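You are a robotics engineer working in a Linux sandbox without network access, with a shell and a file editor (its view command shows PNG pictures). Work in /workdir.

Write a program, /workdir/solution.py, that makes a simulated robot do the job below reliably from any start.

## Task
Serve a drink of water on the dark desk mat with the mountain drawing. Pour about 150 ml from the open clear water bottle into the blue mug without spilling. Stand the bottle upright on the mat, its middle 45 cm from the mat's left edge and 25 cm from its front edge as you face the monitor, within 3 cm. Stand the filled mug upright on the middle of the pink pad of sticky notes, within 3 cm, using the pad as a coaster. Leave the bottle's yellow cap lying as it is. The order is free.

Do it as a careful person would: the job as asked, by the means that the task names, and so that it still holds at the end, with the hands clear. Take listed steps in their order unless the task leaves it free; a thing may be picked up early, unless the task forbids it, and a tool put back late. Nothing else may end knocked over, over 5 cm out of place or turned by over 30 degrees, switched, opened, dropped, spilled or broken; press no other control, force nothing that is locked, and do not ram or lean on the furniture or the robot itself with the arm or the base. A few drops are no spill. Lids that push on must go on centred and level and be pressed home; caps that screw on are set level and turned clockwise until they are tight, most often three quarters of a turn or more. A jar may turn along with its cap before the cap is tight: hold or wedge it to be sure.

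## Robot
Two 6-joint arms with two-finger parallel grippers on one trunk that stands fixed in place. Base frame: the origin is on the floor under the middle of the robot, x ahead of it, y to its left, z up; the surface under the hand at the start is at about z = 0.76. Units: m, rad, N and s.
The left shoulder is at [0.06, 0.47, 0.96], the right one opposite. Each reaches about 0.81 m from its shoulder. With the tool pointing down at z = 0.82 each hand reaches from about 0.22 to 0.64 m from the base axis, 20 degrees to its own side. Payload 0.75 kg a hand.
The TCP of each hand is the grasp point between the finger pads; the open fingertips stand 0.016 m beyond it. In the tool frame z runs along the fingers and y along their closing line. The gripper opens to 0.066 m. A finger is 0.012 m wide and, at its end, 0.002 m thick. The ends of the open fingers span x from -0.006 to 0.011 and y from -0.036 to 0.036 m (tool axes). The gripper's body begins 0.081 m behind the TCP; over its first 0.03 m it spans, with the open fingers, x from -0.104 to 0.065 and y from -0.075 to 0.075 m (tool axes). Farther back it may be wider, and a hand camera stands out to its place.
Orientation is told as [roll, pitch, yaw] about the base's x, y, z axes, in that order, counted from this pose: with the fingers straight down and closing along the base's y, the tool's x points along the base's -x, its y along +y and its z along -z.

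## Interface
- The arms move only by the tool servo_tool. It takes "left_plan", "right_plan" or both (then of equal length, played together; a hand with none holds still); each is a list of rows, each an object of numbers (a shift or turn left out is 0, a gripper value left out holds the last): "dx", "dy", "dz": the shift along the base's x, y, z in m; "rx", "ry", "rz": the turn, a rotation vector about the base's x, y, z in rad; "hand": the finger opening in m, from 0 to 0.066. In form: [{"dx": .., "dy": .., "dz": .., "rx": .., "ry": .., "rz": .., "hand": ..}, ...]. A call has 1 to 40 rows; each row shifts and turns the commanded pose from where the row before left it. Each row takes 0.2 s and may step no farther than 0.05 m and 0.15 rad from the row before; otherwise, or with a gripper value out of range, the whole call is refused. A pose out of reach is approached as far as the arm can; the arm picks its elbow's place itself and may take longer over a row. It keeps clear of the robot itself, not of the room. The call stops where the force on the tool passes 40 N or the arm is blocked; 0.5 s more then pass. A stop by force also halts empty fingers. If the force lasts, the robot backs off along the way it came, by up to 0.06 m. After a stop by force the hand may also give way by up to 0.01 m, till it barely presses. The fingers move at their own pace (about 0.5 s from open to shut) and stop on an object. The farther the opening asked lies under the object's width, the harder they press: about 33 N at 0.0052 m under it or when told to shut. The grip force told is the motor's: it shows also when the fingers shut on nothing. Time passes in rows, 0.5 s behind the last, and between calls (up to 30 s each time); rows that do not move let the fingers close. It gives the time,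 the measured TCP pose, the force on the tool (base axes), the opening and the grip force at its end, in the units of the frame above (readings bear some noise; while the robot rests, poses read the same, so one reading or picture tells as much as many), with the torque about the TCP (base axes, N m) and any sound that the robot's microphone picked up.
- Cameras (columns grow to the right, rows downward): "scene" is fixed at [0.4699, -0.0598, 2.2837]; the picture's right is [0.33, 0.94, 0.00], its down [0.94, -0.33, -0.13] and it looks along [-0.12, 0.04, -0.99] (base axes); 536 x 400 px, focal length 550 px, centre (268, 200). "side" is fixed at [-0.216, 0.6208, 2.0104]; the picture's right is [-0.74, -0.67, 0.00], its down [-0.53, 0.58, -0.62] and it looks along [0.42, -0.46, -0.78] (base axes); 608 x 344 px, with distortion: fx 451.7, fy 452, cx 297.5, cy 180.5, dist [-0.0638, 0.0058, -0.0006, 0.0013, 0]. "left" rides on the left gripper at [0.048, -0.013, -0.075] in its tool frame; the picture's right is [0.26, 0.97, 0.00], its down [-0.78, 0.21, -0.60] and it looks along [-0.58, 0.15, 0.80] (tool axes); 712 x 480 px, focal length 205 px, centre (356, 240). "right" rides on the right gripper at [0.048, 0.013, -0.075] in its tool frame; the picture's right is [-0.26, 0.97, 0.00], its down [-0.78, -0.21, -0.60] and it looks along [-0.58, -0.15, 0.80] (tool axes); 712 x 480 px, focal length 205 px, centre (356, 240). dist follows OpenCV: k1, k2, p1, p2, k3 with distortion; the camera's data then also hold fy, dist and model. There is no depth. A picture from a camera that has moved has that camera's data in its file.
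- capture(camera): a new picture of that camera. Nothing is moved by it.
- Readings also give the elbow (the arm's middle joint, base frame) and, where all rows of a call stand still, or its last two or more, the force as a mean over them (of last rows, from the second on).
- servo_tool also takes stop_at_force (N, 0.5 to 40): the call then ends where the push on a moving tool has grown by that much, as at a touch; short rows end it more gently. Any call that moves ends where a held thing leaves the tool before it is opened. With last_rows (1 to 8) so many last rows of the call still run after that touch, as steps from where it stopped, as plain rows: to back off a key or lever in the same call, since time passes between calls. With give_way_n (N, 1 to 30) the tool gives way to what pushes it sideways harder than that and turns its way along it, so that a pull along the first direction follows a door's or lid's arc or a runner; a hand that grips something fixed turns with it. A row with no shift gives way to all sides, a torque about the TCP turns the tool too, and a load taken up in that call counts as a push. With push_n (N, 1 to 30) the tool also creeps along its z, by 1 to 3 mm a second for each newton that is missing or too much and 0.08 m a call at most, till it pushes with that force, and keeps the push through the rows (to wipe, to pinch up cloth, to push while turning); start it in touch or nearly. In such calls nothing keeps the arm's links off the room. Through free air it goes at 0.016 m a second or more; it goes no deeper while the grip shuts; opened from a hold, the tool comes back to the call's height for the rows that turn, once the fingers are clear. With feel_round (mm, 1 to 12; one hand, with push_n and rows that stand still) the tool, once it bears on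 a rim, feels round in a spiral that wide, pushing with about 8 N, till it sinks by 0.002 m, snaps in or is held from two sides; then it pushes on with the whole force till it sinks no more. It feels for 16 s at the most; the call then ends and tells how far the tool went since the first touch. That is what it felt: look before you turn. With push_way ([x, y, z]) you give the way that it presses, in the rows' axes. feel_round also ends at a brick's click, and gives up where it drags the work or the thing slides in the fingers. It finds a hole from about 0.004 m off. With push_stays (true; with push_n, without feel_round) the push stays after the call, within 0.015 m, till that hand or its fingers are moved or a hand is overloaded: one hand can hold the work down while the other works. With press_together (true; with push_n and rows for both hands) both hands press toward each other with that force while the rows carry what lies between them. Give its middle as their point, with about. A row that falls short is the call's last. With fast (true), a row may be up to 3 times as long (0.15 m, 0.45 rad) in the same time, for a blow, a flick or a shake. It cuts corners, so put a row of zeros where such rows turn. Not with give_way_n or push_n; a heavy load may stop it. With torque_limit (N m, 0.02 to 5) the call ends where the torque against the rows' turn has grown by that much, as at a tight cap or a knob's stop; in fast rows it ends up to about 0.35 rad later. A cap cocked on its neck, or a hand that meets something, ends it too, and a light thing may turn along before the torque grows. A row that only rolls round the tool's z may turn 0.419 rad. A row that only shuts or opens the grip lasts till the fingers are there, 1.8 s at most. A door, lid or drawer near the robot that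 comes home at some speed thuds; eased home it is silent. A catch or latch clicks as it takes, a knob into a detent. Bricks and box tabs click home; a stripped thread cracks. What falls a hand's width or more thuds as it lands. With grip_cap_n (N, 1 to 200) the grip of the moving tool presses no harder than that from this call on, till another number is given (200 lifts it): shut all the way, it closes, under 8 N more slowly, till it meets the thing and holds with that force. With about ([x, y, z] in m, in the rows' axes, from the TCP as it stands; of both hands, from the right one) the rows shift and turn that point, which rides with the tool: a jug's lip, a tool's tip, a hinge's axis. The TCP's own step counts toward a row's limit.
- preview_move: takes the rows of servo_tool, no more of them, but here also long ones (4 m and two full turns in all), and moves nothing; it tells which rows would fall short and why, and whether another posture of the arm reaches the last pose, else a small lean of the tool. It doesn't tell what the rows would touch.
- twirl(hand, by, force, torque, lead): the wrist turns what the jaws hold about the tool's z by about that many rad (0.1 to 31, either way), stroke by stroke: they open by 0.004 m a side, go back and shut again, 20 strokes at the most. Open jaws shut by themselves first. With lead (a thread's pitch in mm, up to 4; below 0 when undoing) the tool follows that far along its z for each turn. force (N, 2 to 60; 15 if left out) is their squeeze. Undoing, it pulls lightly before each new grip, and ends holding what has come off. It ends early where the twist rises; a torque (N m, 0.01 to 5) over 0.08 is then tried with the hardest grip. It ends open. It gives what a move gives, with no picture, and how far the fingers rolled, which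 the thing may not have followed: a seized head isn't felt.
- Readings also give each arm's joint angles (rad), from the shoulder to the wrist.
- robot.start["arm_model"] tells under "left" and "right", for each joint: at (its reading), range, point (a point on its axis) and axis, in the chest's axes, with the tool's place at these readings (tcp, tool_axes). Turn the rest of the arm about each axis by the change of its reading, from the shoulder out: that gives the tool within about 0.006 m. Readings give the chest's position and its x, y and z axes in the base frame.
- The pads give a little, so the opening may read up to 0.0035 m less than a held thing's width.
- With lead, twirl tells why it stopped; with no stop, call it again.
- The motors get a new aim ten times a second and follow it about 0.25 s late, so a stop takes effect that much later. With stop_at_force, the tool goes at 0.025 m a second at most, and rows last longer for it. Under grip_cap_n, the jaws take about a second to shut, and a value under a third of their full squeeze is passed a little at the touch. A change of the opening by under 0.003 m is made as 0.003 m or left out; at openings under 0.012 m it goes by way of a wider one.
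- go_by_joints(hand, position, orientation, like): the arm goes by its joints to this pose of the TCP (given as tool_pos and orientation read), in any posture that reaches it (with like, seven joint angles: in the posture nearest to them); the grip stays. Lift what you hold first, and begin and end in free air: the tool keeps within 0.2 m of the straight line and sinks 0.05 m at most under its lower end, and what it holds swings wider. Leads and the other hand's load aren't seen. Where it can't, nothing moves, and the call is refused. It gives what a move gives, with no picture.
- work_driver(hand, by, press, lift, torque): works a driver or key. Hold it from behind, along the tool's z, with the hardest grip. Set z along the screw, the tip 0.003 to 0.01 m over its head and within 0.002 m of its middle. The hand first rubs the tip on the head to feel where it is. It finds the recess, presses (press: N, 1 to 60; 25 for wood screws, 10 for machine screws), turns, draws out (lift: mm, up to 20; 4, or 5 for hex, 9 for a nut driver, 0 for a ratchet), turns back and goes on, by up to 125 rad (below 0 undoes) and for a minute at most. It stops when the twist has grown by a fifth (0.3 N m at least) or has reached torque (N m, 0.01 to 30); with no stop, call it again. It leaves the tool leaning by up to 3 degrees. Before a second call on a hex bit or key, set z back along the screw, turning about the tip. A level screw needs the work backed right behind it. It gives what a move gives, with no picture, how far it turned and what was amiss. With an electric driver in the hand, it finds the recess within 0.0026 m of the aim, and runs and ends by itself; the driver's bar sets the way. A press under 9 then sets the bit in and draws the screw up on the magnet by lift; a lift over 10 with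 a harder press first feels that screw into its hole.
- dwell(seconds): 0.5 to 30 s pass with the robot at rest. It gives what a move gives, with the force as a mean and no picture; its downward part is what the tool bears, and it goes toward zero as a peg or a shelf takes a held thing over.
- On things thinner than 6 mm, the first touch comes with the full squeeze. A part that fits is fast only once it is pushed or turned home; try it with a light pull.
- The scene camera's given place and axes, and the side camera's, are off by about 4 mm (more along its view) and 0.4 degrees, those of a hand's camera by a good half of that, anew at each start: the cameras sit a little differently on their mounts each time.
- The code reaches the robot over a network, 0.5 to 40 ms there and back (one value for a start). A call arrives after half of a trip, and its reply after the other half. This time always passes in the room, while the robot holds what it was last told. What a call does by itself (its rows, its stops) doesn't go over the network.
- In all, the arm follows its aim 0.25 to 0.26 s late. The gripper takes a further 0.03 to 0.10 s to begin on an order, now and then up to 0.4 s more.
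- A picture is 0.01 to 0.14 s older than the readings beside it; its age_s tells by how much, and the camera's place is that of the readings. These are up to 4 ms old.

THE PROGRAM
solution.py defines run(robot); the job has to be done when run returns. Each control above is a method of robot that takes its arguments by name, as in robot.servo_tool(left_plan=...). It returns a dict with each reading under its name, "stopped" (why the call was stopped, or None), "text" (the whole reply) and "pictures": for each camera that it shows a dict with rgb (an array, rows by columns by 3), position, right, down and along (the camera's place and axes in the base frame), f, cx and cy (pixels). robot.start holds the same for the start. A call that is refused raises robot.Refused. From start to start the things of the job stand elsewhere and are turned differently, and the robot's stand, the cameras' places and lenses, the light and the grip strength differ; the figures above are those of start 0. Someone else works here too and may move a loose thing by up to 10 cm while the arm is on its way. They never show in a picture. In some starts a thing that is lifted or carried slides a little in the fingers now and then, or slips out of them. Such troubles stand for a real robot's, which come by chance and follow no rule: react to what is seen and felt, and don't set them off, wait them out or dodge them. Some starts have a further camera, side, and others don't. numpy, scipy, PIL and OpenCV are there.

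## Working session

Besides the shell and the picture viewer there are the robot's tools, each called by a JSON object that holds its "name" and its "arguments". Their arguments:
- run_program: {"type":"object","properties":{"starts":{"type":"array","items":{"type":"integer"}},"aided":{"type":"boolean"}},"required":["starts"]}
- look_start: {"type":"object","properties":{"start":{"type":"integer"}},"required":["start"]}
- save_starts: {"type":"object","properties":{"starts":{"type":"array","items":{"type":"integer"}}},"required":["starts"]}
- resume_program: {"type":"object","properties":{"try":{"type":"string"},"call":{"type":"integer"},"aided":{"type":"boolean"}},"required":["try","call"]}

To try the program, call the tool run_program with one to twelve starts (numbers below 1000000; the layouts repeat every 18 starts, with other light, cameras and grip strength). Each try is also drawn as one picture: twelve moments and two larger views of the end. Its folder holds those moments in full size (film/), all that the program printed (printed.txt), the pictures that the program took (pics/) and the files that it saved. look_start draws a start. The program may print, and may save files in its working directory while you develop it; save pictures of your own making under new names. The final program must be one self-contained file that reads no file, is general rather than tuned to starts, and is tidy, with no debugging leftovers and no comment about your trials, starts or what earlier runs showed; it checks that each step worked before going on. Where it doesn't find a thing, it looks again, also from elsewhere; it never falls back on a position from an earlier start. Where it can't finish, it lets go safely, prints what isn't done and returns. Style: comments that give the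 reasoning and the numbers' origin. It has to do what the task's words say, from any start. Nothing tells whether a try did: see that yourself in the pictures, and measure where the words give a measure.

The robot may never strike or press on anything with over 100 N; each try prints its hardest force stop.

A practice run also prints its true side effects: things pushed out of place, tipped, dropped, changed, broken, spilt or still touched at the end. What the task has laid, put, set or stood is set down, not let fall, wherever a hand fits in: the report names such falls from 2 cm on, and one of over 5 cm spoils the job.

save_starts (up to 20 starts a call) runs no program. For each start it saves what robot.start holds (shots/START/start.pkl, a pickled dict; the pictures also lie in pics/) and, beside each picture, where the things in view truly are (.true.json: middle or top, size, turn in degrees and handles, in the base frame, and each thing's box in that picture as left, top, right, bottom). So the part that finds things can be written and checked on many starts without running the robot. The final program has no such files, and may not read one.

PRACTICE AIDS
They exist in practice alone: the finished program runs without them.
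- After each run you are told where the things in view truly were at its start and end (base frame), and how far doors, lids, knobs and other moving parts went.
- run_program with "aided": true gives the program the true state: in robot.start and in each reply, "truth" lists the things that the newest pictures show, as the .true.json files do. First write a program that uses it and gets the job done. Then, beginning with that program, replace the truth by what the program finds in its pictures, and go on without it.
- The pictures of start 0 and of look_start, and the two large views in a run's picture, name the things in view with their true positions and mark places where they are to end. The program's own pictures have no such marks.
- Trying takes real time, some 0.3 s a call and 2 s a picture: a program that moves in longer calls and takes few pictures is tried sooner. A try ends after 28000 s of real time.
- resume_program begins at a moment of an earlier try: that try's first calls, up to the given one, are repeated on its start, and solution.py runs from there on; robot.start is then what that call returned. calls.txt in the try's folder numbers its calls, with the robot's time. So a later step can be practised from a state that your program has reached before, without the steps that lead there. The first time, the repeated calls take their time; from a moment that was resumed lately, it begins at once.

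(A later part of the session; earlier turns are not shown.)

{"name": "run_program", "arguments": {"starts": [8,3], "aided": true}}

```text
start 8: the program ran to its end; ended at 237 s after 222 calls; force stops 0; side effects: none; picture: runs/006_start8/film.png
truly, at the start (base frame, m): water bottle middle [0.42, -0.34, 0.87], turned -90.0 degrees; mug middle [0.449, 0.067, 0.811], turned 90.0 degrees; desk mat top [0.37, -0.19, 0.763], turned -90.0 degrees; sticky notes middle [0.369, -0.221, 0.768], turned 52.0 degrees; headphone level knob middle [0.584, -0.416, 0.942], turned to 0.0 degrees (shut 0.0, open 270.0); amplifier volume knob middle [0.591, 0.082, 0.902], turned to 0.0 degrees (shut 0.0, open 270.0); headphone amplifier middle [0.67, -0.386, 0.94], turned -90.0 degrees; lid middle [0.35, -0.43, 0.77], turned -90.0 degrees; desk mat middle [0.411, -0.204, 0.762], turned -90.0 degrees; audio converter middle [0.671, -0.383, 0.897], turned -90.0 degrees; monitor screen middle [0.689, -0.12, 1.184], turned to -0.0 degrees (shut 0.0, open 14.0); amplifier valve middle [0.67, 0.046, 0.966], turned -90.0 degrees; remote control middle [0.628, -0.254, 0.826], turned -90.0 degrees; watch puck middle [0.545, -0.476, 0.793], turned to 0.0 degrees (shut 0.0, open 88.0); remote control middle [0.628, -0.006, 0.826], turned -90.0 degrees; organiser tray middle [0.646, -0.246, 0.825], turned -90.0 degrees
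truly, at the end (base frame, m): water bottle middle [0.458, -0.207, 0.87], turned -106.0 degrees; mug middle [0.369, -0.206, 0.821], turned 98.0 degrees; desk mat top [0.37, -0.19, 0.763], turned -90.0 degrees; sticky notes middle [0.369, -0.221, 0.768], turned 51.0 degrees; lid middle [0.35, -0.43, 0.77], turned -90.0 degrees; computer power button middle [0.589, -0.535, 0.979], slid to -0.0 (shut 0.0, open 0.002); headphone level knob middle [0.584, -0.416, 0.942], turned to 0.0 degrees (shut 0.0, open 270.0); watch puck middle [0.545, -0.476, 0.793], turned to 0.0 degrees (shut 0.0, open 88.0); wireless charger middle [0.569, -0.512, 0.77], turned -89.0 degrees
truly, parts that move: headphone level knob turns from 0 (shut) to 270 (open) degrees: 0 at the start, 0 to 0 on the way, 0 at the end; amplifier volume knob turns from 0 (shut) to 270 (open) degrees: 0 at the start, 0 to 0 on the way, 0 at the end; monitor screen turns from 0 (shut) to 14 (open) degrees: -0 at the start, -0 to -0 on the way, -0 at the end; watch puck turns from 0 (shut) to 88 (open) degrees: 0 at the start, 0 to 0 on the way, 0 at the end; monitor turntable turns from 0 (shut) to 6 (open) degrees: 0 at the start, 0 to 0 on the way, 0 at the end; computer power button slides from 0 (shut) to 2 (open) mm: -0 at the start, -0 to -0 on the way, -0 at the end; amplifier gain switch turns from 0 (shut) to 34 (open) degrees: -0 at the start, -0 to -0 on the way, -0 at the end; amplifier power switch turns from 0 (shut) to 34 (open) degrees: -0 at the start, -0 to -0 on the way, -0 at the end
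solution.py:1357: UserWarning: Gimbal lock detected. Setting third angle to zero since it is not possible to uniquely determine all angles.
  self.take_posture(arm, BENT_UP)
[60] Setback: the bottle is not where it was.
[70] Setback: the bottle is not where it was.
[157] The mug holds 134 ml.
[177] The mug holds 139 ml.
[222] Done: the drink is served.
bottle-goal [-4.   0.8  0. ] mug-pad [ 2.6 -4.9 10. ]

start 3: the program ran to its end; ended at 132 s after 138 calls; force stops 0; side effects: none; picture: runs/006_start3/film.png
truly, at the start (base frame, m): water bottle middle [0.449, -0.285, 0.87], turned -43.0 degrees; mug middle [0.422, 0.116, 0.811], turned 90.0 degrees; desk mat top [0.37, -0.14, 0.763], turned -90.0 degrees; sticky notes middle [0.309, -0.098, 0.768], turned 43.0 degrees; desk mat middle [0.41, -0.155, 0.762], turned -90.0 degrees; amplifier volume knob middle [0.591, 0.132, 0.902], turned to 0.0 degrees (shut 0.0, open 270.0); headphone level knob middle [0.584, -0.366, 0.942], turned to 0.0 degrees (shut 0.0, open 270.0); monitor screen middle [0.689, -0.07, 1.184], turned to -0.0 degrees (shut 0.0, open 14.0); lid middle [0.35, -0.38, 0.77], turned -90.0 degrees; amplifier valve middle [0.67, 0.096, 0.966], turned -90.0 degrees; remote control middle [0.628, -0.204, 0.826], turned -90.0 degrees; headphone amplifier middle [0.67, -0.337, 0.94], turned -90.0 degrees; remote control middle [0.628, 0.044, 0.826], turned -90.0 degrees; valve amplifier middle [0.677, 0.158, 0.906], turned -90.0 degrees; organiser tray middle [0.646, -0.196, 0.825], turned -90.0 degrees; portable drive middle [0.682, 0.028, 0.895], turned -90.0 degrees
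truly, at the end (base frame, m): water bottle middle [0.461, -0.154, 0.87], turned 33.0 degrees; mug middle [0.31, -0.086, 0.821], turned 82.0 degrees; desk mat top [0.37, -0.14, 0.763], turned -90.0 degrees; sticky notes middle [0.309, -0.099, 0.768], turned 43.0 degrees; mini computer middle [0.686, -0.547, 0.961], turned -91.0 degrees; headphone level knob middle [0.584, -0.366, 0.942], turned to 0.0 degrees (shut 0.0, open 270.0); drive dock middle [0.686, -0.548, 0.894], turned -91.0 degrees; lid middle [0.35, -0.38, 0.77], turned -90.0 degrees; watch puck middle [0.545, -0.426, 0.793], turned to 0.0 degrees (shut 0.0, open 88.0); wireless charger middle [0.569, -0.462, 0.77], turned -89.0 degrees; monitor power button middle [0.691, -0.396, 1.046], slid to -0.0 (shut 0.0, open 0.002); media keypad middle [0.636, -0.599, 0.768], turned -89.0 degrees; headphone amplifier middle [0.67, -0.337, 0.94], turned -90.0 degrees; headphones middle [0.766, -0.708, 0.992], turned 4.0 degrees; audio converter middle [0.671, -0.333, 0.897], turned -90.0 degrees; headphone charging cradle middle [0.766, -0.708, 0.884], turned -90.0 degrees
truly, parts that move: amplifier volume knob turns from 0 (shut) to 270 (open) degrees: 0 at the start, 0 to 0 on the way, 0 at the end; headphone level knob turns from 0 (shut) to 270 (open) degrees: 0 at the start, 0 to 0 on the way, 0 at the end; monitor screen turns from 0 (shut) to 14 (open) degrees: -0 at the start, -0 to -0 on the way, -0 at the end; watch puck turns from 0 (shut) to 88 (open) degrees: 0 at the start, 0 to 0 on the way, 0 at the end; computer power button slides from 0 (shut) to 2 (open) mm: -0 at the start, -0 to -0 on the way, -0 at the end; input button slides from 0 (shut) to 2 (open) mm: -0 at the start, -0 to -0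 on the way, -0 at the end; laptop lid turns from 0 (shut) to 125 (open) degrees: 0 at the start, 0 to 0 on the way, 0 at the end; amplifier gain switch turns from 0 (shut) to 34 (open) degrees: -0 at the start, -0 to -0 on the way, -0 at the end
solution.py:1357: UserWarning: Gimbal lock detected. Setting third angle to zero since it is not possible to uniquely determine all angles.
  self.take_posture(arm, BENT_UP)
[126] The mug holds 141 ml.
[138] Done: the drink is served.
bottle-goal [0.  0.3 0. ] mug-pad [-2.4 -5.4 10. ]
```

```bash
cd /workdir/runs/006_start8; grep -v -E "^\[.{10}\]   follow $" out.txt | cut -c1-190 | sed -n 1,260p
```

```text
[  1    4.2]   follow  
[  1    4.2]   move left to [ 240.  550. 1060.] err(tool) [ 1.   0.1 -6.2] rot [ 2.4 -0.1  0.2] w 0.0659 F [-8.6, -3.6, -8.5] sl [ 2. 16.  7.  5.  5.  5.] 
[  1    4.2]   set_opening left width 0.0659 at [ 239.2  550.6 1066.2] 
[  2    6.6]   follow  
[  2    6.6]   move right to [ 240. -550. 1060.] err(tool) [ 0.9  1.9 -3.8] rot [-0.7 -0.6 -0.2] w 0.0659 F [9.3, -2.6, 7.2] sl [ 2. 16.  7.  5.  5.  5.] 
[  2    6.6]   set_opening right width 0.0659 at [ 238.8 -548.3 1063.8] 
[  3    6.6]   truth {'water bottle': ([420.0, -340.0, 870.0], 0), 'mug': ([449.0, 67.0, 811.0], 0), 'sticky notes': ([369.0, -221.0, 768.0], 0)}
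[  3    6.6]   find_mat [ 403.2 -211.1  763. ] -0.9 0.3 (0.4s)
[  4    6.6]   truth {'water bottle': ([420.0, -340.0, 870.0], 0), 'mug': ([449.0, 67.0, 811.0], 0), 'sticky notes': ([369.0, -221.0, 768.0], 0)}
[  4    6.6]   find_camera left [ 47.2 -14.7 -74.8] 
[  5    6.6]   truth {'water bottle': ([420.0, -340.0, 870.0], 0), 'mug': ([449.0, 67.0, 811.0], 0), 'sticky notes': ([369.0, -221.0, 768.0], 0)}
[  5    6.6]   locate span 8 [14.3 -0.7 -1.1] [-3.7  2.2 -1.2] (0.5s)
[  5    6.6]   look left offs [-0.7 -3.8 -2.1 -2.4  1.9  0.3] q [ 25.7 108.4 105.4  -1.4  94.9  55.8] (0.6s)
[  6    6.6]   truth {'water bottle': ([420.0, -340.0, 870.0], 0), 'mug': ([449.0, 67.0, 811.0], 0), 'sticky notes': ([369.0, -221.0, 768.0], 0)}
[  6    6.6]   find_camera right [ 44.3  13.5 -75.1] 
[  7    6.6]   truth {'water bottle': ([420.0, -340.0, 870.0], 0), 'mug': ([449.0, 67.0, 811.0], 0), 'sticky notes': ([369.0, -221.0, 768.0], 0)}
[  7    6.6]   locate span 8 [-5.  -4.9 -5.1] [ 5.5 -1.1 -1.5] (1.1s)
[  7    6.6]   look right offs [-5.7 -0.2  0.9  5.3  0.7 -3.9] q [-24.6 110.  107.    0.9  92.9 -34.7] (1.1s)
[  7    6.6] park -----
[  7    6.6] park -----
[  7    6.6] survey -----
[  8    6.6]   truth {'water bottle': ([420.0, -340.0, 870.0], 0), 'mug': ([449.0, 67.0, 811.0], 0), 'sticky notes': ([369.0, -221.0, 768.0], 0)}
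[  8    6.6]   find_cap [ 340.2 -434.1  763. ] q 0.98 
[  8    6.6]   find_pad [ 361.4 -225.5  763. ] q 0.84 
[  8    6.6]   find_mug [444.2  41.9 763. ] q 0.83 
[  8    6.6]   fit_rim [443.8  42.2 763. ] q 0.53 
[  8    6.6]   find_handle 87.0 
[  8    6.6]   find_bottle [ 412.2 -344.1  763. ] q 0.35 
[  8    6.6] park -----
[  8    6.6] park -----
[  8    6.6] carry_mug left pitch 76.0 side 1.0 az -63.1->-61.1 to [303.2  28.9 763. ] merit 27.0
[  9   12.4]   set_opening left width 0.0299 at [ 251.6  546.1 1065.6] 
[  9   12.4] travel -----
[  9   12.4]   plan_route room [51.2 45.8] min 45.8 len 560.8 
[ 10   15.8]   follow  
[ 10   15.8]   move left to [363.2 181.7 971.4] err(tool) [ 5.4 -1.2  5.9] rot [-0.8  1.4 -0.3] w 0.0299 F [-10.4, 10.4, -3.7] sl [ 2. 16.  7.  5.  5.  5.] 
[ 10   15.8] keep_track -----
[ 11   15.8]   truth {'water bottle': ([420.0, -340.0, 870.0], 0), 'mug': ([449.0, 67.0, 811.0], 0), 'sticky notes': ([369.0, -221.0, 768.0], 0)}
[ 11   15.8]   find_pad [ 361.5 -225.2  763. ] q 0.83 
[ 11   15.8]   find_cap [ 340.2 -434.1  763. ] q 0.98 
[ 11   15.8]   find_mug [444.2  41.9 763. ] q 0.84 
[ 11   15.8]   fit_rim [443.8  42.2 763. ] q 0.54 
[ 11   15.8]   find_bottle [ 412.2 -344.1  763. ] q 0.35 
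[ 12   15.8]   truth {'water bottle': ([420.0, -340.0, 870.0], 0), 'mug': ([449.0, 67.0, 811.0], 0), 'sticky notes': ([369.0, -221.0, 768.0], 0)}
[ 12   15.8]   locate span 3 [ 2.9 11.  11.2] [-0.7 -1.5 -0.4] (0.7s)
[ 12   15.8]   look left offs [ 0.6 -1.6 -1.6 -2.2  2.1  2. ] q [-41.7  75.   90.2  -0.6  63.1  11.4] (0.7s)
[ 12   15.8]   plan_route room [98.8 45.8] min 45.8 len 181.1 
[ 13   18.8]   follow  
[ 13   18.8]   move left to [411.   25.5 931. ] err(tool) [ 1.1 -0.8  5.7] rot [0.3 0.1 0. ] w 0.0299 F [-14.0, 18.5, -4.0] sl [ 2. 16.  7.  5.  5.  5.] 
[ 14   18.8]   truth {'water bottle': ([420.0, -340.0, 870.0], 0), 'mug': ([449.0, 67.0, 811.0], 0), 'sticky notes': ([369.0, -221.0, 768.0], 0)}
[ 14   18.8]   locate span 3 [-0.3  0.   5.3] [ 0.1 -0.   0.1] (0.6s)
[ 14   18.8]   look left offs [ 0.6 -1.4 -2.3 -2.   3.   1.8] q [-51.3  44.6  54.   -1.4  65.   11.5] (0.7s)
[ 14   18.8]   find_mug [443.8  42.2 763. ] q 0.99 
[ 14   18.8]   fit_rim [443.9  42.2 763. ] q 0.57 
[ 15   20.8]   follow  
[ 15   20.8]   move left to [411.1  25.6 876. ] err(tool) [-1.9 -1.  -2.3] rot [ 0.1 -0.3  0.1] w 0.0299 F [3.3, -4.0, 5.3] sl [ 2. 16.  7.  5.  5.  5.] 
[ 16   21.6]   follow  
[ 16   21.6]   move left to [411.1  25.6 876. ] err(tool) [-0.1  1.6  0.3] rot [-0.3 -0.   0.1] w 0.0299 F [3.3, -4.9, 5.5] sl [ 2. 16.  7.  3.  5.  5.] 
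[ 17   22.3]   follow  
[ 17   22.3]   move left to [411.1  25.6 876. ] err(tool) [0.8 1.6 1.3] rot [-0.2  0.   0.1] w 0.0299 F [5.3, -5.5, 4.3] sl [ 2. 16.  7.  4.  5.  5.] 
[ 18   23.0]   follow  
[ 18   23.0]   move left to [411.1  25.6 876. ] err(tool) [ 1.7 -0.8  1.2] rot [-0.   0.4  0. ] w 0.0299 F [-5.9, 8.7, -2.4] sl [ 2. 16.  7.  4.  4.  5.] 
[ 19   23.0]   truth {'water bottle': ([420.0, -340.0, 870.0], 0), 'mug': ([449.0, 67.0, 811.0], 0), 'sticky notes': ([369.0, -221.0, 768.0], 0)}
[ 19   23.0]   locate span 3 [-0.2 -0.   0.4] [-0.  0. -0.] (0.6s)
[ 19   23.0]   look left offs [ 0.6 -1.3 -2.3 -2.1  3.   1.9] q [-51.3  41.9  60.2  -1.3  56.3  11.9] (0.6s)
[ 19   23.0]   find_mug [443.8  42.2 763. ] q 0.54 
[ 19   23.0]   fit_rim [444.9  41.4 763. ] q 0.79 
[ 20   24.8]   follow  
[ 20   24.8]   move left to [412.1  24.8 841. ] err(tool) [ 0.2 -1.1 -2.1] rot [ 0.3  0.1 -0. ] w 0.0299 F [3.5, -6.6, 5.1] sl [ 2. 16.  7.  4.  6.  3.] 
[ 21   25.5]   follow  
[ 21   25.5]   move left to [412.1  24.8 841. ] err(tool) [-1.1  1.1  0.4] rot [-0.  -0.5  0. ] w 0.0299 F [1.9, -3.4, 5.6] sl [ 2. 16.  7.  5.  6.  3.] 
[ 22   26.3]   follow  
[ 22   26.3]   move left to [412.1  24.8 841. ] err(tool) [3.  0.3 1.3] rot [0.1 0.5 0. ] w 0.0299 F [-14.5, 18.6, -0.2] sl [ 2. 16.  7.  5.  5.  3.] 
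[ 23   27.2]   take left width 0.0043 foot(tool) [14.9 36.3 74.4] 
[ 23   27.2] lift -----
[ 24   28.5]   follow load [441.7  44.2 773.1] tilt 1.5 
[ 24   28.5]   move left to [411.3  27.3 863.8] err(tool) [ 5.3 -1.2 13.8] rot [ 0.3  1.5 -0.1] w 0.0043 F [-2.7, 2.4, -13.3] sl [ 2. 27.  7.  5.  5.  3.] 
[ 25   28.5]   truth {'water bottle': ([420.0, -340.0, 870.0], 0), 'mug': ([445.0, 71.0, 823.0], 2), 'sticky notes': ([369.0, -221.0, 768.0], 0)}
[ 25   28.5]   locate span 3 [-0.1  0.1  0.5] [-0. -0.  0.] (0.5s)
[ 25   28.5]   look left offs [ 0.6 -1.3 -2.2 -2.   3.   1.8] q [-51.2  39.2  60.3  -1.2  55.4  11.9] (0.6s)
[ 25   28.5]   fit_held_mug foot [443.7  46.6 774.4] d [2.  2.3 0.7] dtilt [ 0.5 -2.6 -0.1] q 0.29 
[ 26   30.1]   follow load [443.5  40.  787.6] tilt 0.1 
[ 26   30.1]   move left to [412.8  25.6 864.7] err(tool) [-0.4 -1.8  0.5] rot [ 0.1 -0.1 -0.1] w 0.0043 F [-2.7, 3.0, -12.8] sl [ 3. 27.  7.  5.  5.  5.] 
[ 26   30.1] keep_track -----
[ 27   30.1]   truth {'water bottle': ([420.0, -340.0, 870.0], 0), 'mug': ([446.0, 65.0, 835.0], 0), 'sticky notes': ([369.0, -221.0, 768.0], 0)}
[ 27   30.1]   find_pad [ 360.8 -224.7  763. ] q 0.83 
[ 27   30.1]   find_cap [ 340.2 -434.1  763. ] q 0.97 
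[ 27   30.1]   find_bottle [ 412.2 -344.1  763. ] q 0.35 
[ 27   30.1] travel -----
[ 27   30.1]   plan_route room [50.7 72.4] min 50.7 len 140.4 
[ 28   33.1]   follow load [307.6  26.9 796. ] tilt 1.0 
[ 28   33.1]   move left to [271.6  12.1 864.7] err(tool) [-4.5  1.6 -6.8] rot [-0.7 -0.7  0.2] w 0.0043 F [9.1, -19.7, -6.7] sl [ 3. 27.  7.  5.  5.  5.] 
[ 28   33.1] keep_track -----
[ 29   33.1]   truth {'water bottle': ([420.0, -340.0, 870.0], 0), 'mug': ([309.0, 55.0, 843.0], 1), 'sticky notes': ([369.0, -221.0, 768.0], 0)}
[ 29   33.1]   find_pad [ 361.5 -225.4  763. ] q 0.83 
[ 29   33.1]   find_cap [ 340.2 -434.1  763. ] q 0.97 
[ 29   33.1]   find_bottle [ 412.2 -344.1  763. ] q 0.35 
[ 30   33.1]   truth {'water bottle': ([420.0, -340.0, 870.0], 0), 'mug': ([309.0, 55.0, 843.0], 1), 'sticky notes': ([369.0, -221.0, 768.0], 0)}
[ 30   33.1]   locate span 3 [ 1.   3.9 -0.7] [-0.   0.1  0.1] (0.6s)
[ 30   33.1]   look left offs [ 0.9 -0.8 -1.3 -2.2  2.6  2.2] q [-65.2  52.5  79.6   0.9  47.5  -4.9] (0.6s)
[ 30   33.1]   fit_held_mug foot [307.7  31.8 795.3] d [-0.7  0.9  0.1] dtilt [0.5 0.2 0. ] q 0.24 
[ 30   33.1] set_down -----
[ 31   35.2]   follow load [300.3  33.5 766. ] tilt 1.1 
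[ 31   35.2]   move left to [272.   11.8 848.7] err(tool) [ 5.2 -0.2  5.1] rot [-0.2  1.1 -0.1] w 0.0043 F [2.6, -4.8, 4.1] sl [ 3. 24.  7.  6.  5.  5.] 
[ 32   36.0]   follow load [302.8  29.3 767.9] tilt 0.3 
[ 32   36.0]   move left to [272.   11.8 848.7] err(tool) [1.1 0.3 3.8] rot [ 0.2  0.1 -0.1] w 0.0043 F [-3.5, 6.8, -8.4] sl [ 2. 27.  8.  6.  5.  5.] 
[ 33   36.7]   follow load [303.1  29.8 768.5] tilt 0.3 
[ 33   36.7]   move left to [272.   11.8 848.7] err(tool) [1.1 0.6 3.2] rot [0.1 0.3 0. ] w 0.0043 F [1.5, -3.1, -11.3] sl [ 2. 27.  8.  7.  5.  5.] 
[ 34   37.4]   follow load [303.1  31.6 772.3] tilt 0.6 
[ 34   37.4]   move left to [272.   11.8 848.7] err(tool) [ 1.5  1.  -0.6] rot [-0.2  0.5 -0.1] w 0.0043 F [0.1, 2.0, -12.1] sl [ 2. 27.  8.  7.  5.  5.] 
[ 35   38.3]   follow load [304.4  28.1 771.4] tilt 0.4 
[ 36   39.0]   follow load [303.7  29.8 766.4] tilt 0.5 
[ 37   39.7]   follow load [303.4  30.  763. ] tilt 0.5 
[ 38   40.4]   follow load [303.6  28.4 763.2] tilt 0.7 
[ 39   41.2]   follow load [304.   27.  762.9] tilt 0.9 
[ 40   43.1]   set_opening left width 0.0306 at [272.2  10.7 839.7] 
[ 40   43.1]   set_opening left width 0.0306 at [272.2  10.7 839.7] 
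[ 41   45.1]   follow  
[ 41   45.1]   move left to [272.2  10.7 933. ] err(tool) [0.1 0.4 4.8] rot [-0.2  0.6  0.7] w 0.0306 F [-1.7, 2.0, -10.2] sl [ 2. 27.  8.  7.  5.  5.] 
[ 41   45.1] park -----
[ 41   45.1] park -----
[ 41   45.1]   plan_route room [51.2 59.1] min 51.2 len 556.9 
[ 42   49.4]   follow  
[ 42   49.4]   move left to [ 240.  550. 1060.] err(tool) [-1.8 -2.1 -3.9] rot [ 1.5 -0.4 -0.1] w 0.0306 F [-7.0, -4.3, -10.7] sl [ 2. 27.  8.  7.  5.  5.] 
[ 42   49.4] survey -----
[ 43   49.4]   truth {'water bottle': ([420.0, -340.0, 870.0], 0), 'mug': ([306.0, 53.0, 811.0], 0), 'sticky notes': ([369.0, -221.0, 768.0], 0)}
[ 43   49.4]   find_cap [ 340.2 -434.1  763. ] q 0.98 
[ 43   49.4]   find_pad [ 361.1 -224.6  763. ] q 0.83 
[ 43   49.4]   find_mug [302.2  29.9 763. ] q 1.06 
[ 43   49.4]   fit_rim [302.3  30.1 763. ] q 0.61 
[ 43   49.4]   find_handle 96.0 
[ 43   49.4]   find_bottle [ 412.2 -344.1  763. ] q 0.35 
[ 43   49.4] park -----
[ 43   49.4] park -----
[ 43   49.4] serve az 64.1 watch [289.3  66.7 954.9] [-50.9  60.    0. ]
[ 44   50.6]   set_opening left width 0.0659 at [ 240.7  549.6 1064.4] 
[ 44   50.6] travel -----
[ 44   50.6]   plan_route room [56.3 48.9] min 48.9 len 497.5 
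[ 45   53.6]   follow  
[ 45   53.6]   move left to [273.1 227.7 991.4] err(tool) [2.3 1.6 4.1] rot [-1.7  0.8 -0.1] w 0.0659 F [-6.5, 9.5, -3.5] sl [ 2. 27.  8.  7.  5.  5.] 
[ 45   53.6] keep_track -----
[ 46   53.6]   truth {'water bottle': ([420.0, -340.0, 870.0], 0), 'mug': ([306.0, 53.0, 811.0], 0), 'sticky notes': ([369.0, -221.0, 768.0], 0)}
[ 46   53.6]   find_pad [ 361.4 -225.4  763. ] q 0.83 
[ 46   53.6]   find_cap [ 340.2 -434.1  763. ] q 0.97 
[ 46   53.6]   find_mug [302.2  29.9 763. ] q 1.05 
[ 46   53.6]   fit_rim [302.3  30.2 763. ] q 0.62 
[ 46   53.6]   find_bottle [ 412.2 -344.1  763. ] q 0.35 
[ 47   53.6]   truth {'water bottle': ([420.0, -340.0, 870.0], 0), 'mug': ([306.0, 53.0, 811.0], 0), 'sticky notes': ([369.0, -221.0, 768.0], 0)}
[ 47   53.6]   locate span 3 [ 2.6 -0.9 -4.7] [-0.1 -0.  -0.3] (0.6s)
[ 47   53.6]   look left offs [ 1.3 -1.5 -1.  -2.4  1.4  2.8] q [-51.5  96.4 114.2   6.6  51.2 -11.4] (0.6s)
[ 47   53.6]   plan_route room [76.9 48.9] min 48.9 len 164.2 
[ 48   56.2]   follow  
[ 48   56.2]   move left to [289.3  66.7 954.9] err(tool) [ 3.7 -0.7  3.9] rot [-0.2  0.2  0.2] w 0.0659 F [-5.9, 13.0, -1.9] sl [ 2. 27.  8.  7.  5.  5.] 
[ 49   56.2]   truth {'water bottle': ([420.0, -340.0, 870.0], 0), 'mug': ([306.0, 53.0, 811.0], 0), 'sticky notes': ([369.0, -221.0, 768.0], 0)}
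[ 49   56.2]   locate span 3 [-1.6  1.3  4.2] [-0.1  0.2  0.1] (0.6s)
[ 49   56.2]   look left offs [ 1.2 -0.9 -1.  -2.8  2.1  2.9] q [-64.4  73.6  98.3  13.1  34.6 -22. ] (0.6s)
[ 49   56.2]   find_mug [302.3  30.1 763. ] q 0.99 
[ 49   56.2]   fit_rim [303.2  28.9 763. ] q 0.70 
[ 49   56.2] take_bottle -----
[ 49   56.2] park -----
[ 50   60.2]   set_opening right width 0.0659 at [ 346.  -649.6 1048.6] 
[ 50   60.2] travel -----
[ 50   60.2]   plan_route room [32.2 39.7] min 32.2 len 234.8 (0.8s)
[ 51   62.8]   follow  
[ 51   62.8]   move right to [ 358.8 -587.9 1007.5] err(tool) [8.3 1.9 3.9] rot [-0.8  1.3  1.2] w 0.0659 F [-4.6, 9.3, 0.8] sl [ 2. 16.  7.  5.  5.  5.] 
[ 51   62.8] keep_track -----
[ 52   62.8]   truth {'water bottle': ([420.0, -340.0, 870.0], 0), 'mug': ([306.0, 53.0, 811.0], 0), 'sticky notes': ([369.0, -221.0, 768.0], 0)}
[ 52   62.8]   find_pad [ 361.4 -225.5  763. ] q 0.83 
[ 52   62.8]   find_cap [ 340.2 -434.1  763. ] q 0.98 
[ 52   62.8]   find_mug [302.2  29.9 763. ] q 0.35 
[ 52   62.8]   find_bottle [ 412.2 -344.1  763. ] q 0.34 
[ 53   62.8]   truth {'water bottle': ([420.0, -340.0, 870.0], 0), 'mug': ([306.0, 53.0, 811.0], 0), 'sticky notes': ([369.0, -221.0, 768.0], 0)}
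[ 53   62.8]   locate span 3 FAILED 
[ 53   62.8]   locate span 8 FAILED 
[ 53   62.8]   look right offs [-5.7 -0.2  0.9  5.3  0.7 -3.9] q [-44.1  98.4 142.7 -78.6 -54.8  49.3] 
[ 53   62.8]   plan_route room [39.4 39.7] min 39.4 len 151.3 
[ 54   65.5]   follow  
[ 54   65.5]   move right to [ 352.7 -469.7  902. ] err(tool) [-2.3  1.2 -1.7] rot [ 0.1 -0.8  0.2] w 0.0659 F [-8.2, 5.8, 3.5] sl [ 2. 16.  7.  5.  5.  5.] 
[ 55   65.5]   truth {'water bottle': ([420.0, -340.0, 870.0], 0), 'mug': ([306.0, 53.0, 811.0], 0), 'sticky notes': ([369.0, -221.0, 768.0], 0)}
[ 55   65.5]   locate span 3 [  0.7 -25.2   1. ] [1.1 2.3 3.3] (0.3s)
[ 55   65.5]   look right offs [-8.7 -2.8 -4.7 -1.  -3.3  0.4] q [ -34.3   61.1  125.8 -114.4  -83.6   27.7] (0.3s)
[ 55   65.5]   fit_label foot [ 418.9 -361.2  761.5] d [  6.7 -17.1  -1.5] dtilt [-0. -0.  0.] q 0.37 (0.3s)
[ 56   68.0]   follow  
[ 56   68.0]   move right to [ 389.4 -423.6  853. ] err(tool) [ 2.2 -1.5  0.1] rot [ 0.   0.3 -0.1] w 0.0659 F [5.0, -3.4, 4.1] sl [ 2. 16.  7.  5.  5.  5.] 
[ 57   68.8]   follow  
[ 57   68.8]   move right to [ 389.4 -423.6  853. ] err(tool) [1.8 1.2 1.2] rot [-0.   0.1  0.3] w 0.0659 F [7.8, -3.1, -11.1] sl [ 2. 16.  7.  5.  6.  5.] 
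[ 58   69.5]   follow  
[ 58   69.5]   move right to [ 389.4 -423.6  853. ] err(tool) [-3.2  1.3 -0.2] rot [-0.4 -0.1 -0.5] w 0.0659 F [-1.5, 2.0, -8.8] sl [ 2. 16.  8.  2.  6.  4.] 
[ 59   70.2]   follow  
[ 59   70.2]   move right to [ 389.4 -423.6  853. ] err(tool) [ 1.9  0.2 -0.4] rot [ 0.2 -0.   0.2] w 0.0659 F [-6.0, 2.3, 6.8] sl [ 2. 14.  8.  2.  6.  2.] 
[ 60   70.2]   truth {'water bottle': ([420.0, -340.0, 870.0], 0), 'mug': ([306.0, 53.0, 811.0], 0), 'sticky notes': ([369.0, -221.0, 768.0], 0)}
[ 60   70.2]   locate span 3 [-14.5  -4.6   2. ] [-1.5  2.   0.4] (0.3s)
[ 60   70.2]   look right offs [-10.3  -1.   -2.7  -3.9  -1.8   1.5] q [-18.9  52.2 129.  -95.  -72.7  15.3] (0.3s)
[ 60   70.2]   fit_label foot [ 419.8 -376.3  762.7] d [  0.9 -15.1  -0.3] dtilt [ 0.  0. -0.] q 0.27 (0.3s)
[ 60   70.2] PRINT Setback: the bottle is not where it was.
[ 60   70.2] park -----
[ 60   70.2]   plan_route room [34.2 33.5] min 33.5 len 278.8 (0.7s)
[ 61   74.9]   follow  
[ 61   74.9]   move right to [ 370. -610. 1060.] err(tool) [ 0.2 -0.5  1.9] rot [ 0.1  0.7 -0.9] w 0.0659 F [5.8, -3.0, 4.4] sl [ 2. 14.  8.  2.  6.  2.] 
[ 61   74.9] park -----
[ 61   74.9]   plan_route room [49.  59.1] min 49.0 len 495.2 
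[ 62   78.9]   follow  
[ 62   78.9]   move left to [ 240.  550. 1060.] err(tool) [-2.7 -2.9 -9.4] rot [ 1.9 -1.3 -0. ] w 0.0659 F [-7.2, -3.8, -10.0] sl [ 2. 27.  8.  7.  5.  5.] 
[ 62   78.9] survey -----
[ 63   78.9]   truth {'water bottle': ([420.0, -340.0, 870.0], 0), 'mug': ([306.0, 53.0, 811.0], 0), 'sticky notes': ([369.0, -221.0, 768.0], 0)}
[ 63   78.9]   find_cap [ 340.2 -434.1  763. ] q 0.98 
[ 63   78.9]   find_pad [ 361.4 -225.4  763. ] q 0.83 
[ 63   78.9]   find_mug [302.2  29.9 763. ] q 1.06 
[ 63   78.9]   fit_rim [302.3  30.  763. ] q 0.62 
[ 63   78.9]   find_handle 96.0 
[ 63   78.9]   find_bottle [ 412.2 -344.1  763. ] q 0.34 
[ 63   78.9] park -----
[ 63   78.9] park -----
[ 63   78.9] serve az 64.1 watch [289.3  66.7 954.9] [-50.9  60.    0. ]
[ 63   78.9]   set_opening left width 0.0659 at [ 240.9  546.2 1069.4] 
[ 63   78.9] travel -----
[ 63   78.9]   plan_route room [54.9 48.9] min 48.9 len 495.3 
[ 64   82.1]   follow  
[ 64   82.1]   move left to [273.1 226.5 993.1] err(tool) [3.6 2.3 3.2] rot [-1.9  0.7 -0. ] w 0.0659 F [-6.0, 9.5, -4.0] sl [ 2. 27.  8.  7.  5.  5.] 
[ 64   82.1] keep_track -----
[ 65   82.1]   truth {'water bottle': ([420.0, -340.0, 870.0], 0), 'mug': ([306.0, 53.0, 811.0], 0), 'sticky notes': ([369.0, -221.0, 768.0], 0)}
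[ 65   82.1]   find_pad [ 361.1 -224.6  763. ] q 0.83 
[ 65   82.1]   find_cap [ 340.2 -434.1  763. ] q 0.98 
[ 65   82.1]   find_mug [302.2  29.9 763. ] q 1.05 
[ 65   82.1]   fit_rim [302.3  30.  763. ] q 0.61 
[ 65   82.1]   find_bottle [ 412.2 -344.1  763. ] q 0.34 
[ 66   82.1]   truth {'water bottle': ([420.0, -340.0, 870.0], 0), 'mug': ([306.0, 53.0, 811.0], 0), 'sticky notes': ([369.0, -221.0, 768.0], 0)}
[ 66   82.1]   locate span 3 [ 2.5 -1.1 -3.3] [ 0.1 -0.2  0. ] (0.6s)
[ 66   82.1]   look left offs [ 1.4 -1.5 -0.9 -2.5  1.4  2.9] q [-51.9  96.9 114.    7.2  51.6 -12.2] (0.6s)
[ 66   82.1]   plan_route room [77.4 48.9] min 48.9 len 165.5 
[ 67   84.8]   follow  
[ 67   84.8]   move left to [289.3  66.7 954.9] err(tool) [2.7 0.3 3.7] rot [0.  0.3 0.1] w 0.0659 F [-4.8, 13.2, -1.3] sl [ 2. 27.  8.  7.  5.  5.] 
[ 68   84.8]   truth {'water bottle': ([420.0, -340.0, 870.0], 0), 'mug': ([306.0, 53.0, 811.0], 0), 'sticky notes': ([369.0, -221.0, 768.0], 0)}
[ 68   84.8]   locate span 3 [-2.2  0.4  4.7] [-0.1  0.2  0.1] (0.6s)
[ 68   84.8]   look left offs [ 1.1 -1.  -1.1 -2.7  2.2  2.8] q [-64.3  73.5  98.   12.6  34.9 -21.5] (0.6s)
[ 68   84.8]   find_mug [302.3  30.  763. ] q 0.98 
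[ 68   84.8]   fit_rim [303.1  28.9 763. ] q 0.73 
[ 68   84.8] take_bottle -----
[ 68   84.8]   set_opening right width 0.0659 at [ 371.5 -611.2 1059.8] 
[ 68   84.8] travel -----
[ 68   84.8]   plan_route room [34.5 39.7] min 34.5 len 213.7 (0.7s)
[ 69   89.5]   follow  
[ 69   89.5]   move right to [ 352.7 -469.7  902. ] err(tool) [-1.6  0.6 -1. ] rot [ 0.3 -0.8  1.2] w 0.0659 F [-8.8, 5.7, 4.9] sl [ 2. 14.  8.  2.  6.  2.] 
[ 70   89.5]   truth {'water bottle': ([420.0, -340.0, 870.0], 0), 'mug': ([306.0, 53.0, 811.0], 0), 'sticky notes': ([369.0, -221.0, 768.0], 0)}
[ 70   89.5]   locate span 3 [8.8 1.2 1.3] [ 1.3 -1.6 -0.1] (0.3s)
[ 70   89.5]   look right offs [-9.5 -1.9 -3.8 -2.1 -3.1  0.9] q [ -29.7   61.7  129.4 -104.9  -80.9   23. ] (0.3s)
[ 70   89.5]   fit_label foot [ 410.3 -382.4  763.6] d [ -1.9 -38.4   0.6] dtilt [ 0. -0.  0.] q 0.55 (0.3s)
[ 70   89.5] PRINT Setback: the bottle is not where it was.
[ 70   89.5] park -----
[ 70   89.5]   plan_route room [36.4 33.5] min 33.5 len 209.2 (0.8s)
[ 71   94.2]   follow  
[ 71   94.2]   move right to [ 370. -610. 1060.] err(tool) [ 0.2  1.6 -0.1] rot [-0.2  0.7 -1.5] w 0.0659 F [11.3, -4.6, -1.8] sl [ 2. 14.  8.  2.  6.  2.] 
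[ 71   94.2] park -----
[ 71   94.2]   plan_route room [49.7 59.1] min 49.7 len 495.9 
[ 72   98.1]   follow  
[ 72   98.1]   move left to [ 240.  550. 1060.] err(tool) [-3.  -2.1 -7.7] rot [ 1.6 -1.1  0.2] w 0.0659 F [-9.0, -3.2, -11.2] sl [ 2. 27.  8.  7.  5.  5.] 
[ 72   98.1] survey -----
[ 73   98.1]   truth {'water bottle': ([420.0, -340.0, 870.0], 0), 'mug': ([306.0, 53.0, 811.0], 0), 'sticky notes': ([369.0, -221.0, 768.0], 0)}
[ 73   98.1]   find_cap [ 340.2 -434.1  763. ] q 0.98 
[ 73   98.1]   find_pad [ 361.5 -225.5  763. ] q 0.84 
```

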